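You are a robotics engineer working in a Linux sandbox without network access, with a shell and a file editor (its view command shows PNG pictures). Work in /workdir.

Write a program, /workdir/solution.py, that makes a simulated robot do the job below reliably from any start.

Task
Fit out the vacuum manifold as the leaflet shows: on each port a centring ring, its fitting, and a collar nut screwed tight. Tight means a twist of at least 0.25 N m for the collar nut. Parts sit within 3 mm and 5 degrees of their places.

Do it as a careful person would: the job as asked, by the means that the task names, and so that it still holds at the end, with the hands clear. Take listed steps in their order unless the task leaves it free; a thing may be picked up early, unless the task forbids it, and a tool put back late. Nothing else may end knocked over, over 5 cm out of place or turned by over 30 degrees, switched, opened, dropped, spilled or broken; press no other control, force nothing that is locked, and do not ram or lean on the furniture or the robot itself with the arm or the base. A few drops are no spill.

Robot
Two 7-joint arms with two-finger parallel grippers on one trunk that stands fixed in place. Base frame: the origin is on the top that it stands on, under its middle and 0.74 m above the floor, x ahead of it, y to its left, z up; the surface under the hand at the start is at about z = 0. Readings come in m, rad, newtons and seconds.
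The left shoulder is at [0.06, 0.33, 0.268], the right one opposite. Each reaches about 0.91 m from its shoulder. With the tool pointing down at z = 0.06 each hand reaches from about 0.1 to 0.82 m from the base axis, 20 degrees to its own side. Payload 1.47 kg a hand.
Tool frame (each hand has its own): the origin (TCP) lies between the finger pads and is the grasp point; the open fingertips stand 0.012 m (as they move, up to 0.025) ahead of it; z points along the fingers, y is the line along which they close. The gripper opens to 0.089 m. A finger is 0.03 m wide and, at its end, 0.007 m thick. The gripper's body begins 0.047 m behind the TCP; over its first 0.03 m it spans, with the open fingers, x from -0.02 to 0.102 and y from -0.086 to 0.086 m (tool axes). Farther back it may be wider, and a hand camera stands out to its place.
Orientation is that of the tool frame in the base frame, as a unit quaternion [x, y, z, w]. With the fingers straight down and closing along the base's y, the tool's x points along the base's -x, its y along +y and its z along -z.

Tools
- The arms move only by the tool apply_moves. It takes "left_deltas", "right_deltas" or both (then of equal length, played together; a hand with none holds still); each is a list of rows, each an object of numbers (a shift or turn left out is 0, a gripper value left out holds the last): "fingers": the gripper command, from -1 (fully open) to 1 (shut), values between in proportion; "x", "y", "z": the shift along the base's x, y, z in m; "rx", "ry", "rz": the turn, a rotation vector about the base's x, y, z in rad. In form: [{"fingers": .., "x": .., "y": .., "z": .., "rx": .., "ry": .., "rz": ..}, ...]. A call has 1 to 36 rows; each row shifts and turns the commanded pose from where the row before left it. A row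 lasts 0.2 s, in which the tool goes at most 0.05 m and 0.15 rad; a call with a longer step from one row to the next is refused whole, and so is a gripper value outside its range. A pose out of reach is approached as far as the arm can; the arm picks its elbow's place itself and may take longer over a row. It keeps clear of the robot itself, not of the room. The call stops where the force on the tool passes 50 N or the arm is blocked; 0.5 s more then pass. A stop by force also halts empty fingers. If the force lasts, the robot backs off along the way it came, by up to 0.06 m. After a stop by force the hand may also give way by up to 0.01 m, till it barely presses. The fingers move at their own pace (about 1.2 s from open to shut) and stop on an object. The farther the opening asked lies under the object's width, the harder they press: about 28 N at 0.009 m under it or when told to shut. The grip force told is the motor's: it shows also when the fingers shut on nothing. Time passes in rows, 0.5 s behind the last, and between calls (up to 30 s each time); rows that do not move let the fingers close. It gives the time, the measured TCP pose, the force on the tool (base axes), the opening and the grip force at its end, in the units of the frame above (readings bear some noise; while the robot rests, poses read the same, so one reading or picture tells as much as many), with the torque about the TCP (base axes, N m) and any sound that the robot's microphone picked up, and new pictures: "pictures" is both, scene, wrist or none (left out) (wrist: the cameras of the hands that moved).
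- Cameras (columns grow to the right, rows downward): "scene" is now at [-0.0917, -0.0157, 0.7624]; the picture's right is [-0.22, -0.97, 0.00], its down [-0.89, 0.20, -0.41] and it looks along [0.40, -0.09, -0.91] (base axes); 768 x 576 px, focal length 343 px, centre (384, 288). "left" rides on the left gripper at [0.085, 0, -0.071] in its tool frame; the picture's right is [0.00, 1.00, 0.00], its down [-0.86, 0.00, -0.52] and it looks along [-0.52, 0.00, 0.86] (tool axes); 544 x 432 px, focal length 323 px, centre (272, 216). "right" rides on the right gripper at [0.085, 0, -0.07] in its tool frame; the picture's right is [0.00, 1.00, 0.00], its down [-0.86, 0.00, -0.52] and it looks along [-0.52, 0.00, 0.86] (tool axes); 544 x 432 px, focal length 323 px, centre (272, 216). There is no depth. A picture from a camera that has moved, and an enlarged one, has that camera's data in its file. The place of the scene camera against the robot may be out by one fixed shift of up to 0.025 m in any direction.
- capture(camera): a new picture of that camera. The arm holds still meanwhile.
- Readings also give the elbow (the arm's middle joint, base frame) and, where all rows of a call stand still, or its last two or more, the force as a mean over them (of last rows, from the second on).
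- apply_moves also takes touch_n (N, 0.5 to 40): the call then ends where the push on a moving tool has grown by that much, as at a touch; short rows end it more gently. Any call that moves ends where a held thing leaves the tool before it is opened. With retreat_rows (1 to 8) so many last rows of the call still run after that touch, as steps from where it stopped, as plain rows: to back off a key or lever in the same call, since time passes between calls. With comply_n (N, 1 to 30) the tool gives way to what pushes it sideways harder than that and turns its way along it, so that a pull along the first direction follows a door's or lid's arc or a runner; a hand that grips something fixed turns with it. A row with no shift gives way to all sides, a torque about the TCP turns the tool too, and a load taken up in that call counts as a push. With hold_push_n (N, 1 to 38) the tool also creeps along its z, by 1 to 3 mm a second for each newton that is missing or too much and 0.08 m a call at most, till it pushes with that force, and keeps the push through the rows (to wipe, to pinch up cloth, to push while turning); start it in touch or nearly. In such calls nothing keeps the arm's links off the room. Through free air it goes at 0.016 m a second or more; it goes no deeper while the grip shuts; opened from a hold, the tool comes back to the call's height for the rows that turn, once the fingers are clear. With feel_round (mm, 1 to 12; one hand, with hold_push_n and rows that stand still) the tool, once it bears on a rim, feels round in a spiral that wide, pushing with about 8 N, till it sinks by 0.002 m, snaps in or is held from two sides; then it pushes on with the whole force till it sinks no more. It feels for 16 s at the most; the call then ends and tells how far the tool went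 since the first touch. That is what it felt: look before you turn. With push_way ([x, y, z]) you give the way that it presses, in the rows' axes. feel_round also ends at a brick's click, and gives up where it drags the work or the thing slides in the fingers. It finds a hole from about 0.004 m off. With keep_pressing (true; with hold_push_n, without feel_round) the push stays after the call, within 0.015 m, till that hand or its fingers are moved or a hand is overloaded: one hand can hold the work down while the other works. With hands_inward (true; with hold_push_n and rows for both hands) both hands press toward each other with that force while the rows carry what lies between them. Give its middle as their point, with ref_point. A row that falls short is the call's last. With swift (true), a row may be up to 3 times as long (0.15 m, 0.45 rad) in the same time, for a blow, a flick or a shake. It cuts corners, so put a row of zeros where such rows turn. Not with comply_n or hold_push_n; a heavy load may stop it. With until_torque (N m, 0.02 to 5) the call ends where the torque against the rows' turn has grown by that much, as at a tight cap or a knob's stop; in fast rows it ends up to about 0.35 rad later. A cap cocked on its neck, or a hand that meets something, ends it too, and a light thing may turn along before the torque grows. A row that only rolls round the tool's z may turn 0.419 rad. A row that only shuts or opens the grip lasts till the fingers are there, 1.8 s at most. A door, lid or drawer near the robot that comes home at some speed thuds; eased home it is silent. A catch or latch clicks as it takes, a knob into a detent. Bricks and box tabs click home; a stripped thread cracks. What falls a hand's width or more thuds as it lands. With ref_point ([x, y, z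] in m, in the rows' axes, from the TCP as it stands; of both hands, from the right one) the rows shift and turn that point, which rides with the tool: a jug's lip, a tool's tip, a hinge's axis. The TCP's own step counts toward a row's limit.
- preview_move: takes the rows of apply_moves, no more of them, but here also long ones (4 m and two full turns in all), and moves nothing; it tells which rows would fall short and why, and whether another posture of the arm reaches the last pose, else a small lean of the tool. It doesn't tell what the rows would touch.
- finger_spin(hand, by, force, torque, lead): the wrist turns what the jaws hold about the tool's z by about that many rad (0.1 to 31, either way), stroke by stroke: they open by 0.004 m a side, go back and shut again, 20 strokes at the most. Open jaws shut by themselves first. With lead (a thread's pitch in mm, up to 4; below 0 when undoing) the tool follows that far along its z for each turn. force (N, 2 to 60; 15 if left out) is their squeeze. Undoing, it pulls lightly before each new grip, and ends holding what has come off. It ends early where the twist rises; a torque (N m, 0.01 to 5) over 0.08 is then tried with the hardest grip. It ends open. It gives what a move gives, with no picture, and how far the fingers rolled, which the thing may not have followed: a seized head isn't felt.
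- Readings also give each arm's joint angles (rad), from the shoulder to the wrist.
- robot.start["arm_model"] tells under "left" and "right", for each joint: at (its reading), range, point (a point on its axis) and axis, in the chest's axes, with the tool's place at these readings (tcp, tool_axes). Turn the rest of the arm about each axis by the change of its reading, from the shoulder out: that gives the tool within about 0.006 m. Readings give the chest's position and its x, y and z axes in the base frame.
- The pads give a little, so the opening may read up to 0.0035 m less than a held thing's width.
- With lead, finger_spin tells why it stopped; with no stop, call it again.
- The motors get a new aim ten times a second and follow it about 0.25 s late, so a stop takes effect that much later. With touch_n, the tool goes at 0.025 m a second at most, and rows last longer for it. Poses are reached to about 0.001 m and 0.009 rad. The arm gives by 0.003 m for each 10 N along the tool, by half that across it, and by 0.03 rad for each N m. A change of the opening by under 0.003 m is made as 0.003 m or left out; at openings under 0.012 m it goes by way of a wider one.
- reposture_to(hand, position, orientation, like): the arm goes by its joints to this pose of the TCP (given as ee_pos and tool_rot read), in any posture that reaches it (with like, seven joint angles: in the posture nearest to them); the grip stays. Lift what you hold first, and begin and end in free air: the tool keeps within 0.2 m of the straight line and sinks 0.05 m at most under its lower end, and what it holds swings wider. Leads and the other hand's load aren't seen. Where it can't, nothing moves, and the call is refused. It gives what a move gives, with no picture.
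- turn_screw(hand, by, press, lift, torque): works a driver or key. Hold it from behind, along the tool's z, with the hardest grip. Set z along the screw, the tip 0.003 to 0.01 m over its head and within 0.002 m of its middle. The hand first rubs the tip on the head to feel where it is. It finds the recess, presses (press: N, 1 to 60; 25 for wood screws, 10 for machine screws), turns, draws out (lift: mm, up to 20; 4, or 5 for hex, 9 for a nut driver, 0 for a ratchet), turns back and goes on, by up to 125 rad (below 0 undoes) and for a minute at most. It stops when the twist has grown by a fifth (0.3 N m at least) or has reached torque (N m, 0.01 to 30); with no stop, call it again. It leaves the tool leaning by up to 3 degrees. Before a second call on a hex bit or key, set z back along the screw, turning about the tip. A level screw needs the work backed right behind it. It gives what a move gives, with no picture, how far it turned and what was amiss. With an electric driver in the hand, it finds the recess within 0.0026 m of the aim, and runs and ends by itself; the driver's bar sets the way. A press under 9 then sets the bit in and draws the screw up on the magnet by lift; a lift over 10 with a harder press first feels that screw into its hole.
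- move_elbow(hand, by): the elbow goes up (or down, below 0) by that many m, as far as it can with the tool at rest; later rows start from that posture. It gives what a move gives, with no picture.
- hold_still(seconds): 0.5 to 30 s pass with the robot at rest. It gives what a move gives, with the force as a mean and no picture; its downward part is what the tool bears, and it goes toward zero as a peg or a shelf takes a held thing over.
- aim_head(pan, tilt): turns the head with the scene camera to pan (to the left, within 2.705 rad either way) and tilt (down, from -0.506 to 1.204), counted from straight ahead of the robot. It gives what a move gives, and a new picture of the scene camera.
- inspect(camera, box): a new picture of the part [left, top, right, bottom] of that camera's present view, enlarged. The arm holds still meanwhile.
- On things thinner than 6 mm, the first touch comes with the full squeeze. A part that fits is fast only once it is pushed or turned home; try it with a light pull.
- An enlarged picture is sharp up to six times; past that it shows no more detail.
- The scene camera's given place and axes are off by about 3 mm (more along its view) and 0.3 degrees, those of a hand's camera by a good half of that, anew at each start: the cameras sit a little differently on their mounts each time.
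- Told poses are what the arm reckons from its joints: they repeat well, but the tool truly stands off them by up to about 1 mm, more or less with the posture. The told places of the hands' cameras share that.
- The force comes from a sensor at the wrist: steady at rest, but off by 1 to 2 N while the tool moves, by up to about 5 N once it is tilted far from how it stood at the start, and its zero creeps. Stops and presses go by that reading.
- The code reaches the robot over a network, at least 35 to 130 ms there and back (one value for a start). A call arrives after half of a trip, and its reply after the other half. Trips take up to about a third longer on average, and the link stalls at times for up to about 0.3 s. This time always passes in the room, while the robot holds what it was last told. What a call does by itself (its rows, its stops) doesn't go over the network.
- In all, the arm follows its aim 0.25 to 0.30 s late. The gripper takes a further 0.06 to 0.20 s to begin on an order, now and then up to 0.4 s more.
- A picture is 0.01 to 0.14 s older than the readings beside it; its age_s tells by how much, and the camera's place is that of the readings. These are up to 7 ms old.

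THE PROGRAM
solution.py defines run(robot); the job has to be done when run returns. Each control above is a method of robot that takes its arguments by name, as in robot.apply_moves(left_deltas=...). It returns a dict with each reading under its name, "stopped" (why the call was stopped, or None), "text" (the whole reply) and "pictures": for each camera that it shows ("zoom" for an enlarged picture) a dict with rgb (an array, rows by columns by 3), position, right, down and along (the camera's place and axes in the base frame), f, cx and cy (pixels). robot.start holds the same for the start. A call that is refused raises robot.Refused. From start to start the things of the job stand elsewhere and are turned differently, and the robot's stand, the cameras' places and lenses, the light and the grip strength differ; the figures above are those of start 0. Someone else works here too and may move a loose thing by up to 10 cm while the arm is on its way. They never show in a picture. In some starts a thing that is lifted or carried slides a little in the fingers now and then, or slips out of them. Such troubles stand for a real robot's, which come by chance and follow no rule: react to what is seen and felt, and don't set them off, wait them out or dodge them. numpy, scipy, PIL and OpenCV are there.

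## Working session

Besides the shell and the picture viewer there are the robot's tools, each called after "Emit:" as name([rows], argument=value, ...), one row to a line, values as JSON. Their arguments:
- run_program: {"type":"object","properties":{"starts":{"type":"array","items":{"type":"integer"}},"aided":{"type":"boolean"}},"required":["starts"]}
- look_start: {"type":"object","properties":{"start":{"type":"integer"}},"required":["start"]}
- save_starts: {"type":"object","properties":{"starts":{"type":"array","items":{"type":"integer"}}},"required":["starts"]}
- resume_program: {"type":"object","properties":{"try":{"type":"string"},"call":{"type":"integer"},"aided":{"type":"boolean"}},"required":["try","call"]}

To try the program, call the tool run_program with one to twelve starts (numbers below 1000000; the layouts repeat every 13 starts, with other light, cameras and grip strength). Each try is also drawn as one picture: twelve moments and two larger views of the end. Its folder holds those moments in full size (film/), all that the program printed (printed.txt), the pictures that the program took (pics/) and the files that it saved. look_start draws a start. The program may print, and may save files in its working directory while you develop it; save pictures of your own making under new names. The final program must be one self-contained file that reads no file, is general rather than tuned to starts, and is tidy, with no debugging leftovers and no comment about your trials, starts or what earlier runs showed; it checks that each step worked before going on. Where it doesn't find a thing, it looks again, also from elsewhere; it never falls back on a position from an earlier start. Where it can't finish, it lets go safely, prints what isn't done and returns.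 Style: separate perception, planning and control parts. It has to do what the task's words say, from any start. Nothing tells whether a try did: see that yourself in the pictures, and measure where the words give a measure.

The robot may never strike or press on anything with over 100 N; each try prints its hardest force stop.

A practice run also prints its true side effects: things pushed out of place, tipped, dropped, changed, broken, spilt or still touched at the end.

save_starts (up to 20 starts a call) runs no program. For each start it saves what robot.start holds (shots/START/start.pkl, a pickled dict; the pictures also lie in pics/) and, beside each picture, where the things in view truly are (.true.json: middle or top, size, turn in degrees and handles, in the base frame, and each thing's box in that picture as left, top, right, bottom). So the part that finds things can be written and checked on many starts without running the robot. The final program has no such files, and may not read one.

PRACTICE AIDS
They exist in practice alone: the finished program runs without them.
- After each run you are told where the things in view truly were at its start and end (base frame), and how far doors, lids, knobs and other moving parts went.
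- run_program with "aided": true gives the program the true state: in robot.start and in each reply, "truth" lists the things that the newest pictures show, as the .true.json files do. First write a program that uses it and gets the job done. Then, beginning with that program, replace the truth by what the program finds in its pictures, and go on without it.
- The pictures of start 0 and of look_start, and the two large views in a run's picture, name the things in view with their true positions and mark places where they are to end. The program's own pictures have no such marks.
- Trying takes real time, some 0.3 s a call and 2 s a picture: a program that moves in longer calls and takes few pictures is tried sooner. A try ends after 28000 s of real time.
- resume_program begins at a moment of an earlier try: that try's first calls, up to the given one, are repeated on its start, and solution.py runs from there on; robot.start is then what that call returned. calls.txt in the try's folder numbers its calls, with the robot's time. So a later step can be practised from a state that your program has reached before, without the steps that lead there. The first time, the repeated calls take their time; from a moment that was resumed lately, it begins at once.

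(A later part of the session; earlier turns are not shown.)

```bash
cd /workdir && cat src/p1_perception.py | tail -n +331
```

```text
        guess = load.pose.turned(turn(Y * pitch), load.pose @ shape.waist).shifted(Z * slide)
        moved = max(moved, fitted(guess, (0.004, 0.003, 0.002, 0.002, 0.1, 1e-6)), key=lambda part: part.support)
        if moved.support > 0.8:
            break
    if abs(moved.middle[2] - load.middle[2]) > 0.002 or angle_between(moved.pose.axis, load.pose.axis) > 0.04:
        return moved
    start = load.pose.shifted(level(moved.middle - load.middle))
    return fitted(start, (0.004, 0.003, 1e-6, 1e-6, 1e-6, 1e-6))


def lettering(word, width, height):
    """The word in dark capitals of this size on a pale ground."""
    sheet = np.zeros((120, 480), np.uint8)
    cv2.putText(sheet, word, (10, 100), cv2.FONT_HERSHEY_SIMPLEX, 3, 255, 10)
    left, top, wide, high = cv2.boundingRect(sheet)
    ink = cv2.resize(sheet[top:top + high, left:left + wide], (width, height), interpolation=cv2.INTER_AREA)
    return cv2.GaussianBlur(255 - np.pad(ink, 3).astype(np.float32), (0, 0), 1)


class Manifold:
    """The manifold, with its origin under the middle port and y along the row of ports."""

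    def __init__(self, pose):
        self.pose = pose
        self.stacks = [[PORT] for _ in FITTINGS]
        self.label_scores = np.zeros((len(FITTINGS), len(FITTINGS)))

    @classmethod
    def find(cls, view):
        ports = [level(part.pose.p) for part in find_standing(view, PORT, SEAT[PORT])]
        for first, middle, last in itertools.permutations(sorted(ports, key=lambda p: -p[1]), 3):
            if abs(norm(first - last) - 2 * PORT_SPACING) < 0.006 and norm(first + last - 2 * middle) < 0.008:
                return cls(cls.pose_from(first, last))
        return None

    @staticmethod
    def pose_from(first, last):
        return Pose(level(first + last) / 2, turn(Z * (bearing(first - last) - np.pi / 2)))

    def home(self, port, shape):
        """The part as it sits on this port when it is home."""
        return Part(shape, Pose(self.pose @ np.array([0, (1 - port) * PORT_SPACING, SEAT[shape]])))

    def stack(self, port):
        return [self.home(port, shape) for shape in self.stacks[port]]

    def body(self):
        return [Block(self.pose, 0.02, half_sides=(0.038, 0.134)), Block(self.pose, 0.062, half_sides=(0.028, 0.134))]

    def towers(self):
        """Each port's number with a block round all that stands on it."""
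        return [(port, Block(Pose(level(self.home(port, PORT).middle)), max(SEAT[shape] + shape.height for shape in stack),
                             max(shape.radius for shape in stack))) for port, stack in enumerate(self.stacks)]

    def match(self, view, port, shape):
        """What the view shows of such a part on this port."""
        if shape is NUT:
            view = view.without([part.pose @ (part.shape.hull * (0.75, 0.75, 0.8) + Z * 0.011)
                                 for part in self.stack(port) if part.shape in FITTINGS.values()])
        return match_upright(view, shape, self.home(port, shape).pose)

    def read_labels(self, view):
        """Rate each name against each of the sloping labels on the camera's side."""
        side = np.sign((self.pose.inverse() @ view.camera.pose.p)[0])
        down, right = np.array([0.75 * side, 0, -0.66]), side * Y
        rows, columns = np.arange(-0.016, 0.016, 0.0005), np.arange(-0.03, 0.03, 0.0005)
        for port, scores in enumerate(self.label_scores):
            points = grid(rows, columns) @ [down, right] + (0.03 * side, (1 - port) * PORT_SPACING, 0.014)
            pixels = view.camera.project(self.pose @ points).reshape(len(rows), -1, 2)
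            label = cv2.remap(view.rgb.mean(2), pixels.astype(np.float32), None, cv2.INTER_CUBIC)
            for k, word in enumerate(FITTINGS):
                for width, height in itertools.product(range(80, 94, 2), (16, 19, 22)):
                    fit = cv2.matchTemplate(label, lettering(word, width, height), cv2.TM_CCOEFF_NORMED)
                    scores[k] = max(scores[k], fit.max())

    @property
    def names(self):
        """The ports' names by their labels, or None while these are not legible."""
        ports = range(len(FITTINGS))
        order = max(itertools.permutations(ports), key=lambda order: self.label_scores[ports, order].sum())
        return [list(FITTINGS)[k] for k in order] if self.label_scores[ports, order].mean() > 0.55 else None


class Eye:
    """A hand camera: makes views of its pictures and learns how it truly sits on its mount."""

    MOUNT_SLACK = np.array([0.0015, 0.0015, 0.002, 0.003, 0.003, 0.003])

    def __init__(self):
        self.correction = Pose(np.zeros(3))
        self.calibrated = False
        self.bench = np.array([4.5, -0.3, 0.03])

    def view(self, picture, tool, opening, enlarged=False):
        axes = Rotation.from_matrix(np.c_[picture["right"], picture["down"], picture["along"]])
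        camera = Camera(Pose(np.array(picture["position"]), axes.as_matrix()) @ self.correction, picture["f"],
                        np.array([picture["cx"], picture["cy"]]) - 0.5, picture["rgb"].shape[:2])
        bench = None if enlarged else bench_colour(picture["rgb"])
        if bench is not None:
            self.bench = bench
        return View(picture["rgb"], camera, self.bench, camera.past_fingers(tool, opening))

    def calibrate(self, sightings):
        """Make sightings (camera pose, landmark, point) agree; gives where the landmarks then are."""
        told = [pose @ self.correction.inverse() for pose, _, _ in sightings]
        sights = [pose.inverse() @ point for pose, _, point in sightings]
        marks = np.array([mark for _, mark, _ in sightings])
        heights = np.array([point[2] for _, _, point in sightings])
        averaging = (marks[:, None] == marks) / np.sum(marks[:, None] == marks, 1, keepdims=True)

        def correction(x):
            return Pose((x * self.MOUNT_SLACK)[:3], turn((x * self.MOUNT_SLACK)[3:]))

        def places(x):
            eyes = np.array([pose @ correction(x).p for pose in told])
            rays = np.array([pose @ correction(x) @ sight for pose, sight in zip(told, sights)]) - eyes
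            return eyes + rays * ((heights - eyes[:, 2]) / rays[:, 2])[:, None]

        def misfit(x):
            points = places(x)
            return np.r_[(points - averaging @ points)[:, :2].ravel() / 0.0004, x]

        best = least_squares(misfit, np.zeros(6), loss="soft_l1", f_scale=2).x
        self.correction, self.calibrated = correction(best), True
        return dict(zip(marks, averaging @ places(best)))


class BenchMap:
    """For each cell of the bench, how tall an unknown thing there could be and how well it was searched."""

    CELL, TALLEST = 0.01, 0.28
    CORNER, SIZE = np.array([-0.3, -1.2, 0.0]), (130, 240)

    def __init__(self):
        self.cells = (self.CORNER + self.CELL * grid(*map(np.arange, self.SIZE), [0])).reshape(*self.SIZE, 3)
        self.ceiling = np.full(self.SIZE, self.TALLEST)
        self.unsearched = np.ones(self.SIZE)
        for block in ROBOT_STAND:
            self.ceiling[block.distance(self.cells + Z * block.pose.p[2]) < 0.02] = 0

    def at(self, layer, points):
        return look_up(layer, (points - self.CORNER)[..., 1::-1] / self.CELL)

    def carve(self, view, known):
        """Lower the ceiling to every line of sight that reaches the bare bench."""
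        bare = ndimage.binary_erosion(view.bare_bench(known), iterations=2)
        for height in np.arange(0, self.TALLEST, 0.02):
            if height < view.camera.pose.p[2] - 0.08:
                free = look_up(bare, view.camera.project(self.cells + Z * height))
                self.ceiling[free] = np.minimum(self.ceiling[free], height)
        searched = self.in_sight(view.camera, view.open, self.cells)
        empty = look_up(bare, view.camera.project(self.cells))
        self.unsearched[searched] *= np.where(empty, 0.05, 0.5)[searched]

    @staticmethod
    def in_sight(camera, open_pixels, cells):
        """Whether a part on each cell would show whole, and large enough to be known."""
        return (look_up(open_pixels, camera.project(cells)) & look_up(open_pixels, camera.project(cells + Z * 0.05))
                & (norm(cells - camera.pose.p) < min(0.56, 1.6 * camera.pose.p[2])))


class Scene:
    """All that is known of the bench: the manifold, the loose parts and the free room."""

    def __init__(self):
        self.manifold, self.loose, self.map = None, [], BenchMap()

    def parts(self, shape):
        return [part for part in self.loose if part.shape is shape]

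    def blocks(self):
        """The known things on the bench: each block, after the loose part or the port that it is."""
        fixed = [(None, block) for block in self.manifold.body()] + self.manifold.towers() if self.manifold else []
        return fixed + [(part, part.block) for part in self.loose]

    def observe(self, view, magnify):
        """Bring all up to date from a view; `magnify` gives an enlarged view of some points."""
        self.manifold = self.manifold or Manifold.find(view)
        bench = view.without([block.hull for _, block in self.manifold.towers()] if self.manifold else [])
        seen = distinct(part for shape in LOOSE_SHAPES for part in find_standing(bench, shape))
        self.loose = [part for part in self.loose if not self.has_gone(bench, part)]
        for part in seen:
            if bench.shows(part.hull).mean() > 0.7:
                self.note(part, magnify)
        self.map.carve(view, [block.hull for _, block in self.blocks()])

    @staticmethod
    def has_gone(view, part):
        if not view.shows(part.hull).all() or norm(part.middle - view.camera.pose.p) > 0.3:
            return False
        return Template(view.camera, part.shape, part.pose, False).likeness(view, np.zeros((1, 3)))[0] < 0.15

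    def note(self, part, magnify):
        """Move a known part to where it now shows, or take up a new one after a closer look."""
        for known in self.parts(part.shape):
            if norm(known.middle - part.middle) < 0.01 and known.tilt < 0.1:
                known.pose = part.pose
                return
        part = match_upright(magnify(part.hull), part.shape, part.pose)
        rivals = [known for known in self.loose if norm(known.middle - part.middle) < 0.03]
        if part.merit > max([CERTAIN] + [rival.merit for rival in rivals if rival.shape is not part.shape]):
            self.loose = [known for known in self.loose if known not in rivals] + [part]
```

```bash
cd /workdir && cat src/p2_planning.py
```

```text
# ======================================================================================
# Planning: where a hand should go, and by which way
# ======================================================================================

DOWN = np.diag([-1.0, 1.0, -1.0])
YAWS = np.linspace(0, 2 * np.pi, 36, endpoint=False)
JAW_PLAY = 0.014  # how much wider than a part the fingers open round it
HOVER = 0.05  # the gap through which the camera sees a port past the held part


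class Reach:
    """One arm's workspace. A stance is a tool pose as seen from the shoulder: azimuth, radius,
    height, two leans and the roll, which is zero when the camera points outward."""

    def __init__(self, shoulder):
        self.shoulder, self.outward = shoulder, np.sign(shoulder[1])

    def pose(self, stance):
        azimuth, radius, height, *lean, roll = stance
        return Pose(level(self.shoulder) + radius * heading(azimuth) + Z * height,
                    turn(Z * azimuth) @ turn((*lean, 0)) @ turn(Z * (np.pi + roll)) @ DOWN)

    def stance(self, pose, roll_near=0.0):
        offset = level(pose.p - self.shoulder)
        attitude = turn(-Z * bearing(offset)) @ pose.R
        lean = swing(-Z, attitude[:, 2])
        roll = roll_near + wrap(bearing(lean.T @ attitude[:, 0]) - roll_near)
        return np.array([bearing(offset), norm(offset), pose.p[2], *rotation_vector(lean)[:2], roll])

    def stretch(self, point, axis=-Z):
        """0 with the elbow at ease, 1 with the arm as folded or as straight as it goes."""
        wrist = point - 0.247 * axis - self.shoulder
        span = np.hypot(wrist @ axis, norm(np.cross(wrist, axis)) - 0.076)
        return np.maximum(np.maximum(0.19 - span, span - 0.575), 0) / 0.05

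    def strain(self, pose):
        """The cost of a pose near the ends of the joints; infinite beyond them."""
        worst = max(self.stretch(pose.p, pose.axis), (abs(self.stance(pose)[5]) - 2.1) / 0.65)
        return 0.5 * worst ** 2 if worst < 1 else np.inf

    def serves(self, part):
        """Whether the arm can work at ease over this part."""
        return self.stretch(part.middle + Z * 0.1) < 0.5

    def resting_place(self, roll):
        return self.pose((self.outward * 0.9, 0.3, 0.36, 0, 0, np.clip(roll, -1.5, 1.5)))


@lru_cache
def gripper_points(millimetres_open):
    """Points all over the gripper, in the tool frame."""
    points = []
    for boxes, spacing in ((finger_boxes(millimetres_open / 1000), 0.016), (BODY_BOXES, 0.027)):
        for low, high in boxes:
            shares = grid(*[np.linspace(0, 1, int(side / spacing) + 2) for side in abs(high - low)])
            points.append(low + shares[(shares % 1 == 0).any(1)] * (high - low))
    return np.concatenate(points)


class Room:
    """The obstacles at one moment: known solids, and the space that was never seen to be free."""

    def __init__(self, scene):
        self.map, self.blocks = scene.map, scene.blocks() + [(None, block) for block in ROBOT_STAND]
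        self.ceiling = ndimage.gaussian_filter(scene.map.ceiling, 1.5)

    def gap(self, points, target=None):
        """How near the points come to a known solid other than the target."""
        return min(block.distance(points).min() for owner, block in self.blocks if target is None or owner != target)

    def risk(self, points):
        """How deep the points reach into unseen space."""
        return max(0.0, np.max(self.map.at(self.ceiling, points) - points[:, 2]))

    def hazard(self, points, wanted_gap, target=None):
        gap = self.gap(points, target)
        if gap < 0.002 or points[:, 2].min() < 0.001:
            return np.inf
        return 3 * max(0.0, 1 - gap / wanted_gap) ** 2 + 15 * self.risk(points)

    def elbow_room(self):
        """For each cell of the map, how far off the nearest thing is."""
        free = ndimage.distance_transform_edt(self.map.ceiling < 0.01) * self.map.CELL
        cells = self.map.cells
        return np.min([free] + [block.distance(cells + Z * block.pose.p[2]) for _, block in self.blocks], 0)


@dataclass(eq=False)
class Goal:
    """A pose for an arm's tool, entered in a straight line from a stand-off, at a loose part or a port."""
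    arm: "Arm"
    pose: Pose
    standoff: Pose
    cost: float = 0.0
    target: object = None


def ranked(goals, room, opening, shunned, tries=24):
    """The feasible goals, best first; those like a shunned pose or an earlier goal come later."""
    hand = gripper_points(round(opening * 1000))
    places, attitudes = np.array([goal.pose.p for goal in goals]), np.array([goal.pose.R for goal in goals])

    def resemblance(pose):
        return np.exp(-(norm(places - pose.p) / 0.05) ** 2 - 8 * np.sum((attitudes - pose.R) ** 2, (1, 2)))

    def difficulty(goal):
        reach, way = goal.arm.reach, np.linspace(0, goal.standoff.p - goal.pose.p, 4)
        strain = max(reach.strain(goal.pose), reach.strain(goal.standoff))
        if np.isinf(strain):
            return strain
        return (strain + 0.03 * abs(reach.stance(goal.pose)[5] - goal.arm.stance[5])
                + room.hazard((goal.pose @ hand + way[:, None]).reshape(-1, 3), 0.013, goal.target))

    costs = np.array([goal.cost for goal in goals], float) + 2 * sum(resemblance(pose) for pose in shunned)
    rated = set()
    while tries and np.isfinite(costs.min()):
        best = costs.argmin()
        if best in rated:
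            yield goals[best]
            costs += resemblance(goals[best].pose)
            costs[best], tries = np.inf, tries - 1
        else:
            rated.add(best)
            costs[best] += difficulty(goals[best])


def plan_route(reach, start, pose, room, hand):
    """Poses that lead up, round the shoulder and down to `pose`, as low as is safe; or None."""
    end = reach.stance(pose)
    change = end - start
    steps = np.max(abs(change) * ((start[1] + end[1]) / 0.06, 1 / 0.03, 0, 10, 10, 1 / 0.27))
    shares = np.linspace(0, 1, min(int(steps) + 2, 26))
    timings = [shares, ramp(shares, 0, 0.4), ramp(shares, 0.6, 1)]
    best, least = None, np.inf
    for lift, outward, rolling in itertools.product(np.arange(0, 0.3, 0.04), range(3), range(3)):
        height = max(start[2], end[2]) + lift
        cost = 4 * lift + 0.1 * (outward > 0) + 0.1 * (rolling > 0)
        if cost >= least or height > 0.45:
            continue
        progress = np.stack([timings[k] for k in (0, outward, 0, outward, outward, rolling)], 1)
        cruise = start + progress * change
        cruise[:, 2] = height
        rise = np.linspace(start, cruise[0], int((height - start[2]) / 0.03) + 1)[1:]
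        sink = np.linspace(end, cruise[-1], int((height - end[2]) / 0.03) + 1)[1:]
        for stance in (*cruise[1:-1], *rise, *sink):
            tool = reach.pose(stance)
            cost += room.hazard(tool @ hand, 0.025) + 20 * max(0, reach.stretch(tool.p, tool.axis) - 0.9)
            if cost >= least:
                break
        else:
            best, least = [reach.pose(stance) for stance in cruise] + [pose], cost
    return best


def grasps(part, arm, cost):
    """All ways for the arm to grip the part across its waist."""
    shape, axis = part.shape, part.pose.axis
    standing = abs(axis[2]) > 0.98
    yaws = YAWS if standing else bearing(axis) + np.array([0, np.pi])
    leans = np.arange(-4, 5) * 0.25 if part.tilt < 0.2 else np.arange(-9, 10) * 0.125
    tip = fingertip(shape.width)
    for yaw, lean in itertools.product(yaws, leans):
        attitude = turn(Z * yaw) @ DOWN @ turn(Y * lean)
        low_side = -np.sign(attitude[2, 0]) if lean else 0
        point = part.pose @ shape.waist - attitude @ (0.008 * low_side, 0, tip - shape.overlap)
        lowest = point[2] + attitude[2] @ (FINGER_HALF_WIDTH * low_side, 0, tip)
        pose = Pose(point + Z * max(0, 0.0025 - lowest), attitude)
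        clear = max(SENSOR.height, part.hull[:, 2].max()) + 0.015 - lowest
        for retreat in [Z, pose.axis / pose.axis[2]] if lean else [Z]:
            yield Goal(arm, pose, pose.shifted(clear * retreat), cost + 4 * angle_between(axis, -pose.axis), part)


def holding(load, yaw, spot, tilt=0.0):
    """The tool pose at which the load stands on this spot, with only this much of its tilt left."""
    righting = rotation_vector(swing(load.pose.axis, -Z))
    attitude = turn(Z * yaw) @ DOWN @ turn(righting - tilt * unit(righting))
    return Pose(spot - level(attitude @ load.middle) - Z * np.min(load.hull @ attitude[2]), attitude)


def placings(arm, port, home, below):
    """All ways for the arm to bring its load home on a port, over the part below."""
    rise = below.hull[:, 2].max() + HOVER - home.pose.p[2]
    poses = [holding(arm.load, yaw, home.pose.p) for yaw in YAWS]
    return [Goal(arm, pose, pose.shifted(Z * rise), target=port) for pose in poses]


def set_downs(arm, room, taker):
    """Ways for the arm to put its load on a free spot where `taker` can grip it from straight above."""
    cells, goals = room.map.cells, []
    merit = (np.minimum(room.elbow_room(), 0.09) - 0.1 * norm(cells - level(arm.tool.p))
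             - 0.1 * arm.reach.stretch(cells) - 0.1 * taker.reach.stretch(cells)
             - 0.5 * np.max([0.13 - block.distance(cells + Z * 0.1) for block in ROBOT_STAND], 0).clip(0))
    for _ in range(5):
        spot = cells.reshape(-1, 3)[merit.argmax()]
        for yaw, tilt in itertools.product(YAWS, (0, 0.2, np.pi / 2)):
            pose = holding(arm.load, yaw, spot, tilt)
            goals.append(Goal(arm, pose, pose.shifted(Z * 0.06), 4 * tilt - 10 * merit.max()))
        merit[norm(cells - spot) < 0.07] = -np.inf
    return goals


def vantages(arm, bench_map, chance, cost):
    """The arm's best places to look from, for a thing that has this chance of being on each cell."""
    cells, chance = bench_map.cells[::2, ::2], chance[::2, ::2] / chance[::2, ::2].sum()
    open_pixels, goals = arm.camera.past_fingers(Pose(np.zeros(3)), FULL_OPENING), []
    for stance in grid(np.arange(-4, 5) * 0.4, (0.25, 0.35, 0.45, 0.55), (0.22, 0.33), [0], [0], np.arange(-2, 3) * 1.1):
        pose = arm.reach.pose(stance)
        camera = replace(arm.camera, pose=pose @ arm.camera.pose)
        gain = chance[bench_map.in_sight(camera, open_pixels, cells)].sum()
        goals.append(Goal(arm, pose, pose, cost - 0.5 * np.log(gain + 1e-6)))
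    return sorted(goals, key=lambda goal: goal.cost)[:150]


def overlooks(arm, point, height, roll):
    """Poses over this point, with a roll as near as may be to the one asked."""
    azimuth, radius = arm.reach.stance(Pose(point, DOWN))[:2]
    for change in np.arange(-4, 5) * 0.2:
        pose = arm.reach.pose((azimuth, radius, height, 0, 0, roll + change))
        yield Goal(arm, pose, pose, abs(change))
```

```bash
cd /workdir && cat src/p3_control.py src/p4_job.py
```

```text
# ======================================================================================
# Control: one arm with its gripper and its camera
# ======================================================================================

class Mishap(Exception):
    """A step did not work out; it may be tried again."""


class Arm:
    """Drives one arm. `aim` is the pose last commanded, `load` the held part in the tool frame."""

    def __init__(self, robot, side):
        self.robot, self.side, self.eye, self.load = robot, side, Eye(), None
        start = robot.start
        self.reach = Reach(np.add(start["arm_model"][side]["point"][0], start["chest position"]))
        self.read(start)
        self.aim = self.tool
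        camera = self.eye.view(start["pictures"][side], self.tool, self.opening).camera
        self.camera = replace(camera, pose=self.tool.inverse() @ camera.pose)

    def read(self, reply):
        """Take over a reply's readings; gives why the call was stopped, if it was."""
        def reading(name):
            return np.array(reply[f"{self.side}_{name}"], float)

        self.tool = Pose(reading("ee_pos"), Rotation.from_quat(reading("tool_rot")).as_matrix())
        self.stance = self.reach.stance(self.tool, self.reach.outward * reading("joint angles")[6])
        self.opening, self.squeeze = float(reading("opening")), float(reading("gripper_force"))
        self.elbow, self.force = reading("elbow"), reading("ft_force")
        return reply["stopped"] or ""

    @property
    def held(self):
        """The load in the base frame."""
        return Part(self.load.shape, self.tool @ self.load.pose)

    def look(self):
        reply = self.robot.capture(camera=self.side)
        return self.eye.view(reply["pictures"][self.side], self.tool, self.opening)

    def magnify(self, points):
        """An enlarged view that takes in these points."""
        pixels = self.camera.project(self.tool.inverse() @ points)
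        low, high, size = pixels.min(0), pixels.max(0), np.array(self.camera.size[::-1])
        half = size / 2 * np.clip(np.max((1.2 * (high - low) + 24) / size), 1 / 6, 1)
        middle = np.clip((low + high) / 2, half, size - half)
        reply = self.robot.inspect(camera=self.side, box=[round(edge) for edge in (*middle - half, *middle + half)])
        return self.eye.view(reply["pictures"]["zoom"], self.tool, self.opening, enlarged=True)

    def rows(self, poses, pace, turn_pace):
        """The rows that lead from the aim through these poses, each within the two paces."""
        rows = []
        for before, pose in zip([self.aim, *poses], poses):
            shift, spin = pose.p - before.p, rotation_vector(pose.R @ before.R.T)
            count = int(max(norm(shift) / pace, norm(spin) / turn_pace)) + 1
            rows += [dict(zip(("x", "y", "z", "rx", "ry", "rz"), (np.r_[shift, spin] / count).tolist()))] * count
        return rows

    def can_follow(self, poses):
        try:
            reply = self.robot.preview_move(**{f"{self.side}_deltas": self.rows(poses, 1.0, 2.0)})
        except self.robot.Refused:
            return False
        return "fall short" not in reply["text"]

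    def play(self, rows, **options):
        """Run the rows; tells whether a touch that was asked for ended them."""
        for first in range(0, len(rows), 36):
            reply = self.robot.apply_moves(**{f"{self.side}_deltas": rows[first:first + 36]}, **options)
            stopped = self.read(reply)
            if stopped:
                self.aim = self.tool
                if "asked" not in stopped:
                    raise Mishap(stopped)
                return True
        return False

    def move(self, poses, pace=0.048, opening=None, **options):
        """Go through the poses at so many metres a row; tells whether a touch ended the move."""
        fingers = {} if opening is None else self.finger_row(opening)
        if self.play([row | fingers for row in self.rows(poses + poses[-1:], pace, 0.148)], **options):
            return True
        miss, skew = self.tool.p - poses[-1].p, rotation_vector(self.tool.R @ poses[-1].R.T)
        self.aim = Pose(poses[-1].p + miss / 2, turn(skew / 2) @ poses[-1].R)
        if norm(miss) > 0.006 or norm(skew) > 0.06:
            self.aim = self.tool
            raise Mishap(f"the {self.side} arm fell short of its goal")
        return False

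    def settle(self, pose):
        """Go to the pose, and edge closer while the tool stands beside it."""
        for _ in range(4):
            self.move([pose], pace=0.02)
            if norm(level(self.tool.p - pose.p)) < 0.0005:
                break

    @staticmethod
    def finger_row(opening):
        return {"fingers": float(np.clip(1 - 2 * opening / FULL_OPENING, -1, 1))}

    def grips(self, shape):
        return self.squeeze > 0.8 and abs(self.opening - shape.width) < 0.007

    def grip(self, part):
        """Shut the fingers on the part; a rubber ring is only nipped, so that it stays round."""
        self.play([self.finger_row(RING.width - 0.0045 if part.shape is RING else 0)])
        if not self.grips(part.shape):
            return False
        pose = self.tool.inverse() @ part.pose
        pose = pose.turned(swing(pose.axis, pose.axis * (1, 0, 1)), pose @ part.shape.waist)
        self.load = Part(part.shape, pose.shifted(-Y * (pose @ part.shape.waist)))
        return True

    def release(self, opening):
        self.load = None
        self.play([self.finger_row(opening)])

    def raise_elbow(self):
        """Bring the elbow back over the line from the shoulder to the hand if it has sunk aside."""
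        if abs(np.cross(heading(self.stance[0]), self.elbow - self.reach.shoulder)[2]) > 0.06:
            with suppress(self.robot.Refused):
                self.read(self.robot.move_elbow(hand=self.side, by=0.2))
                self.aim = self.tool

    def spin(self, angle, torque):
        """Screw what lies between the fingers; tells whether the twist rose to this torque."""
        reply = self.robot.finger_spin(hand=self.side, by=angle, force=30, torque=torque,
                                       lead=float(np.sign(angle) * THREAD_PITCH * 1000))
        stopped = self.read(reply)
        self.aim = self.tool
        return "torque asked" in stopped
# ======================================================================================
# The job: rings, fittings and nuts, in the leaflet's order
# ======================================================================================

TIGHT = 0.45  # N m, with a margin over the 0.25 that is asked for


class Stuck(Exception):
    """The job cannot be finished."""


class NoWay(Mishap):
    """No hand can get to a goal."""


class Job:
    """One arm works at a time, while the other rests out of its way."""

    def __init__(self, robot):
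        self.robot, self.scene = robot, Scene()
        self.arms = [Arm(robot, side) for side in ("left", "right")]
        self.arm = None
        self.resting = set()
        self.shunned = []
        self.last_seen = {}

    @property
    def manifold(self):
        return self.scene.manifold

    def work(self):
        self.find_manifold()
        fittings = [FITTINGS[name] for name in self.manifold.names]
        for layer in ([RING] * len(fittings), fittings, [NUT] * len(fittings)):
            for port, shape in enumerate(layer):
                self.fit(shape, port, layer[port:].count(shape))

    def undone(self):
        if not self.manifold or not self.manifold.names:
            return ["all rings, fittings and nuts"]
        return [f"the {shape.name} on {name}" for name, stack in zip(self.manifold.names, self.manifold.stacks)
                for shape in (RING, FITTINGS[name], NUT) if shape not in stack]

    # ---- getting about

    def travel(self, arm, pose, opening=None, onward=()):
        """Take the arm to the pose, if there is a clear way there and on through `onward`."""
        room = Room(self.scene)
        hand = gripper_points(round(1000 * max(arm.opening, opening or 0)))
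        if arm.load:
            hand = np.concatenate([hand, arm.load.hull])
        arm.raise_elbow()
        route = plan_route(arm.reach, arm.stance, pose, room, hand)
        if not route or not arm.can_follow([*route, *onward]):
            return False
        self.resting.discard(arm)
        for blind, leg in itertools.groupby(route, lambda tool: room.risk(tool @ hand) > 0.02):
            if arm.move(list(leg), opening=opening, **{"touch_n": 8} if blind else {}):
                self.shunned.append(pose)
                raise Mishap("the hand met something on its way")
        return True

    def rest(self, arm):
        if arm not in self.resting and self.travel(arm, arm.reach.resting_place(arm.stance[5])):
            self.resting.add(arm)

    def approach(self, goals, opening):
        """Go to the stand-off of the best goal that can be reached; gives that goal."""
        for goal in ranked(list(goals), Room(self.scene), opening, self.shunned):
            for other in self.arms:
                if other is not goal.arm:
                    self.rest(other)
            self.arm = goal.arm
            if self.travel(goal.arm, goal.standoff, None if goal.arm.load else opening, [goal.pose]):
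                return goal
        raise NoWay("there is no clear way for the hand")

    def back_off(self):
        """After a mishap, see whether the load is still held, and lift the hand clear."""
        arm = self.arm
        if arm.load and not arm.grips(arm.load.shape):
            if find_held(arm.look(), arm.tool, arm.load, arm.opening).support < 0.7:
                self.lose(arm.held)
                arm.load = None
        with suppress(Mishap, self.robot.Refused):
            if arm.tool.p[2] < 0.2:
                arm.move([arm.tool.shifted(-0.05 * arm.tool.axis)], touch_n=15)
            self.look()

    # ---- looking

    def look(self):
        view = self.arm.look().without([self.arm.held.hull] if self.arm.load else [])
        self.scene.observe(view, self.arm.magnify)
        return view

    def search(self, found, around, spread, looks):
        """Look from one place after another, ever farther round a point, until `found` holds."""
        bench_map = self.scene.map
        for look in range(looks):
            if found():
                return
            chance = bench_map.unsearched * np.exp(-(norm(bench_map.cells - level(around)) / (spread + 0.02 * look)) ** 2)
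            goals = [goal for arm in self.arms for goal in vantages(arm, bench_map, chance, 0.2 * (arm is not self.arm))]
            self.shunned.append(self.approach(goals, FULL_OPENING).pose)
            self.look()

    def find_manifold(self):
        for self.arm in self.arms:
            self.look()
        self.search(lambda: self.manifold, 0.3 * heading(self.robot.start["head pan, tilt"][0]), 0.15, 12)
        if not self.manifold:
            raise Stuck("the manifold is nowhere to be seen")
        for arm in self.arms[::-1]:
            if arm.reach.serves(self.manifold.home(1, PORT)):
                self.study_ports(arm)
        if not self.manifold.names:
            raise Stuck("the labels of the ports cannot be read")

    def study_ports(self, arm):
        """See the ports from all round, to read their labels and to calibrate the arm's camera."""
        manifold, sightings = self.manifold, []
        for height, roll in ((0.2, 2.1), (0.27, 0.7), (0.17, -0.7), (0.23, -2.1)):
            self.approach(overlooks(arm, manifold.pose.p, height, roll), FULL_OPENING)
            view = self.look()
            manifold.read_labels(view)
            for port in range(len(manifold.stacks)):
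                seen = manifold.match(view, port, PORT)
                if seen.merit > PLAUSIBLE and view.shows(seen.hull).all():
                    sightings.append((view.camera.pose, port, seen.middle))
        ports = arm.eye.calibrate(sightings)
        manifold.pose = Manifold.pose_from(ports[0], ports[2])

    def lose(self, part):
        self.scene.loose = [known for known in self.scene.loose if known is not part]
        self.scene.map.unsearched[:] = 1
        self.last_seen[part.shape] = part.middle

    def find(self, shape, count):
        """The loose parts of this shape, after a search for all `count` that should be about."""
        around, spread = (self.last_seen[shape], 0.1) if shape in self.last_seen else (self.manifold.pose.p, 0.3)
        self.search(lambda: len(self.scene.parts(shape)) >= count, around, spread, 12)
        if not self.scene.parts(shape):
            raise Stuck(f"no {shape.name} is to be seen")
        return self.scene.parts(shape)

    # ---- handling

    def fit(self, shape, port, count):
        """Bring a part of this shape home on the port."""
        home = self.manifold.home(port, shape)
        fitters = [arm for arm in self.arms if arm.eye.calibrated and arm.reach.serves(home)]
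        self.shunned = []
        for _ in range(12):
            try:
                if self.arm.load:
                    self.set_down(self.arm if self.arm in fitters else fitters[0])
                parts = self.find(shape, count)
                try:
                    self.pick_up(parts, fitters)
                except NoWay:
                    self.pick_up([self.neighbour(parts)], fitters)
                load = self.arm.load
                if self.arm in fitters and load.shape is shape and angle_between(load.pose.axis, -Z) < 0.15:
                    self.put_on(port)
                    self.manifold.stacks[port].append(shape)
                    return
            except (Mishap, self.robot.Refused) as mishap:
                print(f"{shape.name} for {self.manifold.names[port]}: {mishap}")
                self.back_off()
        raise Stuck(f"the {shape.name} would not go on {self.manifold.names[port]}")

    def neighbour(self, parts):
        """The loose part that stands nearest to one of these, and so in the fingers' way."""
        gaps = {other: min(norm(other.middle - part.middle) for part in parts)
                for other in self.scene.loose if other not in parts}
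        if min(gaps.values(), default=1) > 0.08:
            raise NoWay("no hand can get at it")
        return min(gaps, key=gaps.get)

    def pick_up(self, parts, fitters):
        """Pick up the handiest of these like parts, with one of the `fitters` if that can be done."""
        shape, planned = parts[0].shape, {part: part.middle for part in parts}
        opening = shape.width + JAW_PLAY
        goal = self.approach((goal for arm in self.arms for part in parts for goal in grasps(
            part, arm, (arm not in fitters) + 0.15 * (arm is not self.arm) + 0.2 * norm(part.middle - arm.tool.p))), opening)
        arm, part = goal.arm, goal.target
        self.confirm(part, self.look())
        grasp, standoff = (pose.shifted(part.middle - planned[part]) for pose in (goal.pose, goal.standoff))
        if Room(self.scene).gap(grasp @ gripper_points(round(1000 * opening)), part) < 0.001:
            raise Mishap("something is in the fingers' way")
        arm.move([standoff], pace=0.02)
        try:
            if arm.move([grasp], touch_n=5):
                self.shunned.append(grasp)
                raise Mishap("the hand met something on its way down")
            self.confirm(part, arm.look())
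            if not arm.grip(part):
                self.shunned.append(grasp)
                arm.release(opening)
                raise Mishap("the fingers did not get hold of it")
            self.scene.loose = [known for known in self.scene.loose if known is not part]
        finally:
            arm.move([standoff], pace=0.02)

    def confirm(self, part, view):
        """Measure the part anew, as it may have been moved since it was last seen."""
        seen = match_upright(view, part.shape, part.pose)
        if seen.merit < PLAUSIBLE:
            self.lose(part)
            raise Mishap("it is no longer where it was")
        part.pose = seen.pose

    def set_down(self, taker):
        """Put the load on a free spot of the bench, to be gripped afresh."""
        arm = self.arm
        opening = arm.load.shape.width + JAW_PLAY
        goal = self.approach(set_downs(arm, Room(self.scene), taker), opening)
        if not arm.move([goal.pose.shifted(Z * 0.006)], touch_n=4):
            arm.move([goal.pose.shifted(-Z * 0.001)], pace=0.0015, touch_n=3)
        self.lose(arm.held)
        arm.release(opening)
        arm.move([goal.standoff], pace=0.02)
        self.look()

    def put_on(self, port):
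        arm, shape = self.arm, self.arm.load.shape
        home, below = self.manifold.home(port, shape), self.manifold.stack(port)[-1]
        hover = self.approach(placings(arm, port, home, below), shape.width + JAW_PLAY).standoff
        for _ in range(3):
            if self.lower_onto(self.line_up(port, below)):
                break
            arm.move([hover], pace=0.02)
        else:
            raise Mishap("it would not go down on its seat")
        if shape is NUT:
            self.tighten()
        else:
            arm.release(shape.width + JAW_PLAY)
        arm.move([arm.aim.shifted(Z * (hover.p[2] - arm.aim.p[2]))], pace=0.02)
        seen = match_freely(view := arm.magnify(home.hull), self.manifold.match(view, port, shape))
        if seen.merit < PLAUSIBLE or norm(seen.middle - home.middle) > 0.005 or seen.tilt > 0.08:
            raise Stuck("it does not sit in its place")

    def line_up(self, port, below):
        """Measure the load and the part that it goes on in one picture; gives that part."""
        arm = self.arm
        view = arm.magnify(np.concatenate([arm.held.hull, below.hull]))
        load = find_held(view, arm.tool, arm.load, arm.opening)
        if load.support < 0.4:
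            raise Mishap("it cannot be made out between the fingers")
        arm.load = load
        if angle_between(load.pose.axis, -Z) > 0.2:
            raise Mishap("it has swung round between the fingers")
        seen = self.manifold.match(view.without([arm.held.hull]), port, below.shape)
        if seen.merit < PLAUSIBLE:
            raise Mishap(f"the {below.shape.name} under it does not show")
        return seen

    def lower_onto(self, below):
        """Lower the load by touch onto the part below; tells whether it went all the way."""
        arm, shape = self.arm, self.arm.load.shape
        seat = SEAT[shape] + (THREAD_LENGTH if shape is NUT else 0)
        attitude = swing(arm.held.pose.axis, Z) @ arm.tool.R

        def with_foot_at(height):
            return Pose(level(below.middle) + Z * height - attitude @ arm.load.pose.p, attitude)

        arm.settle(with_foot_at(below.hull[:, 2].max() + 0.004))
        if shape is not NUT or not arm.move([with_foot_at(seat + 0.007)], touch_n=3):
            arm.move([with_foot_at(seat - 0.001)], pace=0.001, touch_n=3)
        return arm.held.pose.p[2] < seat + 0.0025

    def tighten(self):
        """Screw the nut, which has just taken its thread, down until it is tight."""
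        arm = self.arm
        centred = Pose(level(arm.held.middle) + Z * arm.tool.p[2], swing(arm.tool.axis, -Z) @ arm.tool.R)
        arm.release(NUT.width + 0.008)
        arm.settle(centred)
        for _ in range(4):
            if arm.spin(25.0, TIGHT):
                return
        raise Mishap("it does not come tight")

    def finish(self):
        """Put down what is still held, and take both hands clear."""
        for arm in self.arms:
            with suppress(Mishap, self.robot.Refused):
                if arm.load:
                    self.set_down(arm)
                self.rest(arm)


def run(robot):
    job = Job(robot)
    try:
        job.work()
    except (Stuck, Mishap, robot.Refused) as reason:
        print(f"Stopped: {reason}.")
    finally:
        job.finish()
        print(f"Not done: {', '.join(job.undone())}." if job.undone() else "The manifold is fitted out.")
```

```bash
cd /workdir && cat dev/wrap.py dev/ed.py dev/lg.py
```

```text
# ---------------- development wrapper (not part of the final file)
import pickle, time, traceback
_LOG = []; _T = [0.0]; _TRUTH = {}
def _mm(v): return np.round(np.asarray(v) * 1000, 1).tolist()
def _fmt(a):
    if isinstance(a, Part): return f"<{a.shape.name.split()[-1]} {_mm(a.pose.p)} ax{np.round(a.pose.axis, 3).tolist()} l{a.likeness:.2f} s{a.support:.2f}>"
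    if isinstance(a, Shape): return a.name.split()[-1]
    if isinstance(a, Arm): return a.side
    if isinstance(a, Goal): return f"<goal {a.arm.side} {_mm(a.pose.p)} st{np.round(a.arm.reach.stance(a.pose), 2).tolist()} c{a.cost:.2f}>"
    if isinstance(a, Pose): return f"<pose {_mm(a.p)}>"
    if isinstance(a, (bool, np.bool_, int, str)) or a is None: return str(a)
    if isinstance(a, float): return f"{a:.4f}"
    if isinstance(a, (list, tuple)) and len(a) < 5: return "[" + ",".join(map(_fmt, a)) + "]"
    return "."
def _trace(owner, name, before=False, extra=None):
    f = globals().get(name) if owner is None else getattr(owner, name, None)
    if f is None: return
    def g(*a, **k):
        args = " ".join(s for s in map(_fmt, a) if s != ".")
        if before: print(f"[{_T[0]:.0f} #{len(_LOG)}] > {name} {args}")
        t = time.process_time(); r = f(*a, **k); t = time.process_time() - t
        if not before: print(f"[{_T[0]:.0f} #{len(_LOG)}]    {name} {args} -> {_fmt(r)} {extra(*a) if extra else ''}" + (f" cpu{t:.1f}" if t > 2 else ""))
        return r
    if owner is None: globals()[name] = g
    else: setattr(owner, name, g)
def _st(arm): return f"tcp{_mm(arm.tool.p)} F{arm.force.tolist()} op{arm.opening} sq{arm.squeeze}" + (f" held{_fmt(arm.held)}" if arm.load else "")
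for _n in ("fit", "pick_up", "set_down", "put_on", "tighten", "study_ports", "back_off", "finish", "lose", "unscrew", "nudge"): _trace(Job, _n, True)
_trace(Job, "approach"); _trace(Job, "line_up"); _trace(Job, "lower_onto", extra=lambda j, *a: _st(j.arm))
_trace(Job, "inspect"); _trace(Job, "confirm")
_trace(Arm, "grip", extra=lambda a, *b: _st(a)); _trace(Arm, "spin", extra=lambda a, *b: _st(a))
_trace(None, "find_held"); _trace(None, "match_freely"); _trace(None, "match_fallen")
_trace(Eye, "calibrate", extra=lambda e, s: f"n{len(s)} {_mm(e.correction.p)} {_mm(rotation_vector(e.correction.R))}")
_SEEN = set()
def _news(job, *a):
    now = set(job.scene.loose); s = " ".join(["+" + _fmt(p) for p in now - _SEEN] + ["-" + _fmt(p.shape) for p in _SEEN - now])
    _SEEN.clear(); _SEEN.update(now); return s
_trace(Job, "look", extra=_news)
class _Proxy:
    def __init__(s, robot): s._r = robot; s.Refused = robot.Refused; s.start = {k: v for k, v in robot.start.items() if k != "truth"}
    def __getattr__(s, name):
        def call(**k):
            try: r = getattr(s._r, name)(**k)
            except s.Refused as e:
                print("   REFUSED", name, e); _LOG.append((name, k, str(e))); raise
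            keep = dict(r)
            if r.get("pictures"): keep["pictures"] = {c: {**p, "rgb": cv2.imencode(".png", p["rgb"])[1]} for c, p in r["pictures"].items()}
            if name != "preview_move": keep["text"] = r["text"][-400:]
            _LOG.append((name, k, keep)); _T[0] = r.get("time_s", _T[0])
            if r.get("stopped") and "as was asked" not in r["stopped"]: print(f"[{_T[0]:.0f} #{len(_LOG)}]    STOP", name, r["stopped"])
            for key in r:
                if "sound" in key or "heard" in key or key in ("fingers rolled", "strokes"): print(f"[{_T[0]:.0f} #{len(_LOG)}]      {key}: {r[key]}")
            if name == "preview_move" and "every row" not in r["text"]: print("      PREVIEW", r["text"][:230].replace("\n", " "))
            return {a: b for a, b in r.items() if a != "truth"}
        return call
_run = run
def run(robot):
    proxy = _Proxy(robot); t = time.time()
    try: _run(proxy)
    except Exception: print(traceback.format_exc())
    finally:
        print(f"sim {_T[0]} real {time.time() - t:.0f} cpu {time.process_time():.0f} calls {len(_LOG)} pics {sum(n in ('capture', 'inspect') for n, _, _ in _LOG)}")
        if type(robot).__name__ != "Replay": pickle.dump((proxy.start, _LOG), open("log.pkl", "wb"))
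class Ed:
    def __init__(s,f): s.f='/workdir/src/'+f; s.s=open(s.f).read()
    def rep(s,a,b):
        assert s.s.count(a)==1,(s.s.count(a),a); s.s=s.s.replace(a,b); s.save()
    def between(s,a,b,new):
        assert s.s.count(a)==1,(s.s.count(a),a); i=s.s.index(a); j=s.s.index(b,i+1) if b else len(s.s); s.s=s.s[:i]+new+s.s[j:]; s.save()
    def save(s): open(s.f,'w').write(s.s)
G,P,N,C,J=(Ed(f) for f in('p0_geometry.py','p1_perception.py','p2_planning.py','p3_control.py','p4_job.py'))
import sys,json,pickle,time,glob
sys.path.insert(0,'/workdir/dev'); from clean import *; import clean as S
def load(run):
    f=glob.glob(f'/workdir/runs/{int(run):03d}_*/log.pkl')[0]
    return pickle.load(open(f,'rb'))
def state(L,n):
    for k in range(n-1,-1,-1):
        if isinstance(L[k][2],dict) and 'left_ee_pos' in L[k][2]: return L[k][2]
def toolof(st,c): return Pose(np.array(st[c+'_ee_pos']),Rotation.from_quat(st[c+'_tool_rot']).as_matrix())
def pic(L,n):
    name,k,r=L[n-1]; p=dict(next(iter(r['pictures'].values()))); p['rgb']=cv2.imdecode(p['rgb'],1); return p
def getview(L,n,corr=None):
    """view of call number n (1-based); gives view, tool, opening"""
    name,k,r=L[n-1]; c=k['camera']; st=state(L,n); eye=Eye()
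    if corr is not None: eye.correction=Pose(np.array(corr[:3])/1000,turn(np.array(corr[3:])/1000))
    for j in range(n,0,-1):
        if L[j-1][0]=='capture' and L[j-1][1]['camera']==c:
            b=bench_colour(pic(L,j)['rgb'])
            if b is not None: eye.bench=b; break
    return eye.view(pic(L,n),toolof(st,c),st[c+'_opening'],True),toolof(st,c),st[c+'_opening']
def draw(v,parts=(),txt='',gamma=.7,mask=True):
    im=(255*(v.rgb/255.)**gamma); 
    if mask: im[~v.open]=im[~v.open]*0.75+(0,20,0)
    im=im.astype(np.uint8)
    for part,col in zip(parts,[(255,0,0),(0,255,0),(0,255,255),(255,0,255)]*5):
        for q in traced(v,part.shape,part.pose)[1]: cv2.circle(im,(int(round(q[0])),int(round(q[1]))),1 if v.camera.f>500 else 0,col,-1)
    cv2.putText(im,txt,(2,14),0,0.5,(255,255,0)); return im
def tile(ims,cols,out='/workdir/view/a.png',s=1):
    ims=[cv2.resize(i,None,fx=s,fy=s,interpolation=cv2.INTER_AREA) for i in ims]
    h=max(i.shape[0] for i in ims); w=max(i.shape[1] for i in ims); rows=-(-len(ims)//cols)
    M=np.zeros((rows*h,cols*w,3),np.uint8)
    for k,i in enumerate(ims): M[k//cols*h:k//cols*h+i.shape[0],k%cols*w:k%cols*w+i.shape[1]]=i
    cv2.imwrite(out,M[...,::-1])
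def truth(L,n,name=None,near=None,r=0.05):
    return [(t['name'],t['centre'],t['tilt']) for t in L[n-1][2].get('truth',[]) if (name is None or name in t['name']) and (near is None or norm(level(np.array(t['centre'])-near))<r)]
def mm(v): return np.round(np.asarray(v)*1000,1).tolist()
def fmt(a): return f"<{a.shape.name.split()[-1]} {mm(a.pose.p)} ax{np.round(a.pose.axis, 3).tolist()} l{a.likeness:.2f} s{a.support:.2f}>"
import re
def load(run,start=None):
    d=glob.glob(f'/workdir/runs/{int(run):03d}_start{"*" if start is None else start}')[0]
    st,L=pickle.load(open(d+'/log.pkl','rb')); txt=open(d+'/printed.txt').read(); CORR.clear(); side=None
    for l in txt.splitlines():
        if '> study_ports' in l: side=l.split()[-1]
        if ' calibrate ' in l: CORR[side]=[float(x) for x in re.findall(r'-?\d+\.\d+',l.split('->')[1])][:6]
    return st,L,txt
CORR={}
_gv=getview
def getview(L,n): return _gv(L,n,CORR.get(L[n-1][1]['camera']))
def lines(txt,key): return [(int(re.search(r'#(\d+)',l).group(1)),l) for l in txt.splitlines() if key in l and '#' in l]
SH={s.name.split()[-1]:s for s in (*LOOSE_SHAPES,PORT)}
def parts_in(l): return [Part(SH[m[0]],Pose(np.array(eval(m[1]))/1000,swing(Z,unit(np.array(eval(m[2])))))) for m in re.findall(r'<(\w+) (\[[^\]]*\]) ax(\[[^\]]*\])',l)]
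```

```bash
cd /workdir && ls runs | tail -20 && ls runs/010_start0 && grep -v "PREVIEW" runs/010_start0/printed.txt | cut -c1-260 | tail -40
```

```text
002_start12
003_start0
004_start0
005_start0
006_start0
007_start9
009_start0
010_start0
010_start1
010_start2
010_start3
calls.txt
film
film.png
log.pkl
pics
printed.txt
solution.py
[69 #54]    look  -> . 
[69 #54]    confirm <ring [143.2, -62.6, 0.0] ax[0.0, 0.0, 1.0] l0.90 s0.92> -> None 
[74 #57]    confirm <ring [143.2, -62.6, 0.0] ax[0.0, 0.0, 1.0] l0.90 s0.92> -> None 
[76 #58]    grip left <ring [143.5, -62.0, 0.0] ax[0.0, 0.0, 1.0] l0.90 s0.92> -> True tcp[143.1, -62.3, 28.1] F[-0.1, 1.6, 3.7] op0.0324 sq8.9 held<ring [143.6, -62.3, 0.0] ax[-0.0, 0.002, 1.0] l1.00 s1.00>
[78 #59] > put_on 0
[82 #62]    approach 0.0500 -> <goal left [259.6, -17.1, 100.1] st[-1.05, 0.4, 0.1, -0.0, -0.0, -1.57] c0.00> 
[82 #63]    find_held <pose [259.4, -17.5, 153.9]> <ring [-0.5, 0.0, 28.1] ax[0.0, 0.0, -1.0] l1.00 s1.00> 0.0324 -> <ring [-1.0, 0.5, 28.1] ax[0.0, -0.0, -1.0] l1.00 s0.79> 
[82 #63]    line_up 0 <port [260.0, -16.9, 60.0] ax[0.0, 0.0, 1.0] l1.00 s1.00> -> <port [260.5, -16.9, 60.0] ax[0.0, 0.0, 1.0] l0.96 s0.96> 
[87 #66]    lower_onto <port [260.5, -16.9, 60.0] ax[0.0, 0.0, 1.0] l0.96 s0.96> -> True tcp[260.1, -17.9, 100.9] F[0.5, 0.9, 0.9] op0.0324 sq2.4 held<ring [260.6, -17.1, 72.8] ax[0.001, 0.002, 1.0] l1.00 s1.00>
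[89 #69]    match_freely <ring [260.2, -17.7, 72.0] ax[0.0, 0.0, 1.0] l0.89 s0.99> -> <ring [259.8, -18.0, 73.0] ax[-0.003, 0.001, 1.0] l0.89 s0.99> 
[89 #69] > fit ring 1 2
[89 #69] > pick_up [<ring [262.1, 111.8, 0.0] ax[0.0, 0.0, 1.0] l0.98 s0.98>,<ring [188.1, 175.1, 0.0] ax[0.0, 0.0, 1.0] l0.87 s0.97>] [left,right]
[93 #72]    approach 0.0500 -> <goal left [262.1, 111.8, 27.6] st[-0.82, 0.3, 0.03, 0.0, 0.0, -1.62] c0.04> 
[93 #73]    look  -> . -ring
[93 #73]    confirm <ring [262.1, 108.9, 0.0] ax[0.0, 0.0, 1.0] l0.98 s0.98> -> None 
[98 #76]    confirm <ring [262.1, 108.9, -0.0] ax[0.0, 0.0, 1.0] l0.98 s0.98> -> None 
[99 #77]    grip left <ring [262.2, 109.5, -0.0] ax[0.0, 0.0, 1.0] l0.98 s0.98> -> True tcp[261.8, 109.2, 27.5] F[0.0, 0.4, 1.4] op0.0324 sq2.6 held<ring [262.2, 109.5, 0.0] ax[0.0, -0.001, 1.0] l1.00 s1.00>
[100 #78] > put_on 1
[104 #81]    approach 0.0500 -> <goal left [259.9, -107.0, 99.5] st[-1.14, 0.48, 0.1, -0.0, 0.0, -1.65] c0.00> 
[104 #82]    find_held <pose [260.2, -106.9, 153.1]> <ring [-0.5, 0.0, 27.5] ax[0.002, 0.0, -1.0] l1.00 s1.00> 0.0324 -> <ring [-0.7, 0.5, 27.5] ax[0.002, -0.0, -1.0] l1.00 s0.91> 
[104 #82]    line_up 1 <port [260.3, -106.9, 60.0] ax[0.0, 0.0, 1.0] l1.00 s1.00> -> <port [260.8, -107.0, 60.0] ax[0.0, 0.0, 1.0] l0.97 s0.95> 
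[109 #84]    lower_onto <port [260.8, -107.0, 60.0] ax[0.0, 0.0, 1.0] l0.97 s0.95> -> True tcp[260.6, -107.7, 101.2] F[0.1, 0.8, 0.9] op0.0324 sq3.2 held<ring [261.0, -106.9, 73.7] ax[-0.001, -0.005, 1.0] l1.00 s1.00>
[111 #87]    match_freely <ring [260.1, -107.2, 72.0] ax[0.0, 0.0, 1.0] l0.97 s0.99> -> <ring [259.5, -107.4, 73.1] ax[-0.002, 0.0, 1.0] l0.97 s0.99> 
[111 #87] > fit ring 2 1
[111 #87] > pick_up [<ring [188.9, 173.1, 0.0] ax[0.0, 0.0, 1.0] l0.87 s0.97>] [left,right]
[128 #92]    approach 0.0500 -> <goal right [188.9, 173.1, 27.6] st[1.32, 0.52, 0.03, 0.0, 0.0, -1.49] c0.31> 
[128 #93]    look  -> . -ring
[128 #93]    confirm <ring [190.8, 171.9, 0.0] ax[0.0, 0.0, 1.0] l0.87 s0.97> -> None 
[132 #96]    confirm <ring [190.8, 171.9, 0.0] ax[0.0, 0.0, 1.0] l0.87 s0.97> -> None 
[134 #97]    grip right <ring [190.8, 171.6, 0.0] ax[0.0, 0.0, 1.0] l0.87 s0.97> -> True tcp[190.7, 171.9, 27.7] F[0.4, -0.3, 0.3] op0.0328 sq2.0 held<ring [190.9, 171.9, 0.0] ax[-0.0, -0.002, 1.0] l1.00 s1.00>
[136 #98] > put_on 2
[140 #101]    approach 0.0500 -> <goal right [260.5, -196.8, 99.7] st[0.59, 0.24, 0.1, -0.0, -0.0, -1.46] c0.00> 
[140 #102]    find_held <pose [260.9, -197.1, 153.4]> <ring [0.1, 0.0, 27.7] ax[0.002, 0.0, -1.0] l1.00 s1.00> 0.0328 -> <ring [-3.6, 0.0, 31.6] ax[-0.015, -0.0, -1.0] l1.00 s0.99> 
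[140 #102]    line_up 2 <port [260.6, -196.9, 60.0] ax[0.0, 0.0, 1.0] l1.00 s1.00> -> <port [260.5, -198.1, 60.0] ax[0.0, 0.0, 1.0] l0.82 s0.93> 
[145 #104]    lower_onto <port [260.5, -198.1, 60.0] ax[0.0, 0.0, 1.0] l0.82 s0.93> -> True tcp[262.9, -201.1, 103.1] F[-0.3, 0.8, 1.0] op0.0328 sq2.2 held<ring [260.4, -197.8, 71.5] ax[-0.004, -0.004, 1.0] l1.00 s1.00>
[147 #107]    match_freely <ring [261.0, -198.8, 72.0] ax[0.0, 0.0, 1.0] l0.76 s0.60> -> <ring [263.4, -201.7, 76.0] ax[-0.066, 0.081, 0.994] l0.76 s0.89> 
Stopped: it does not sit in its place.
[147 #107] > finish 
Not done: the vent plug on VENT, the collar nut on VENT, the vacuum sensor on GAUGE, the collar nut on GAUGE, the centring ring on HOSE, the hose nozzle on HOSE, the collar nut on HOSE.
sim 152.4 real 124 cpu 9 calls 109 pics 32
```

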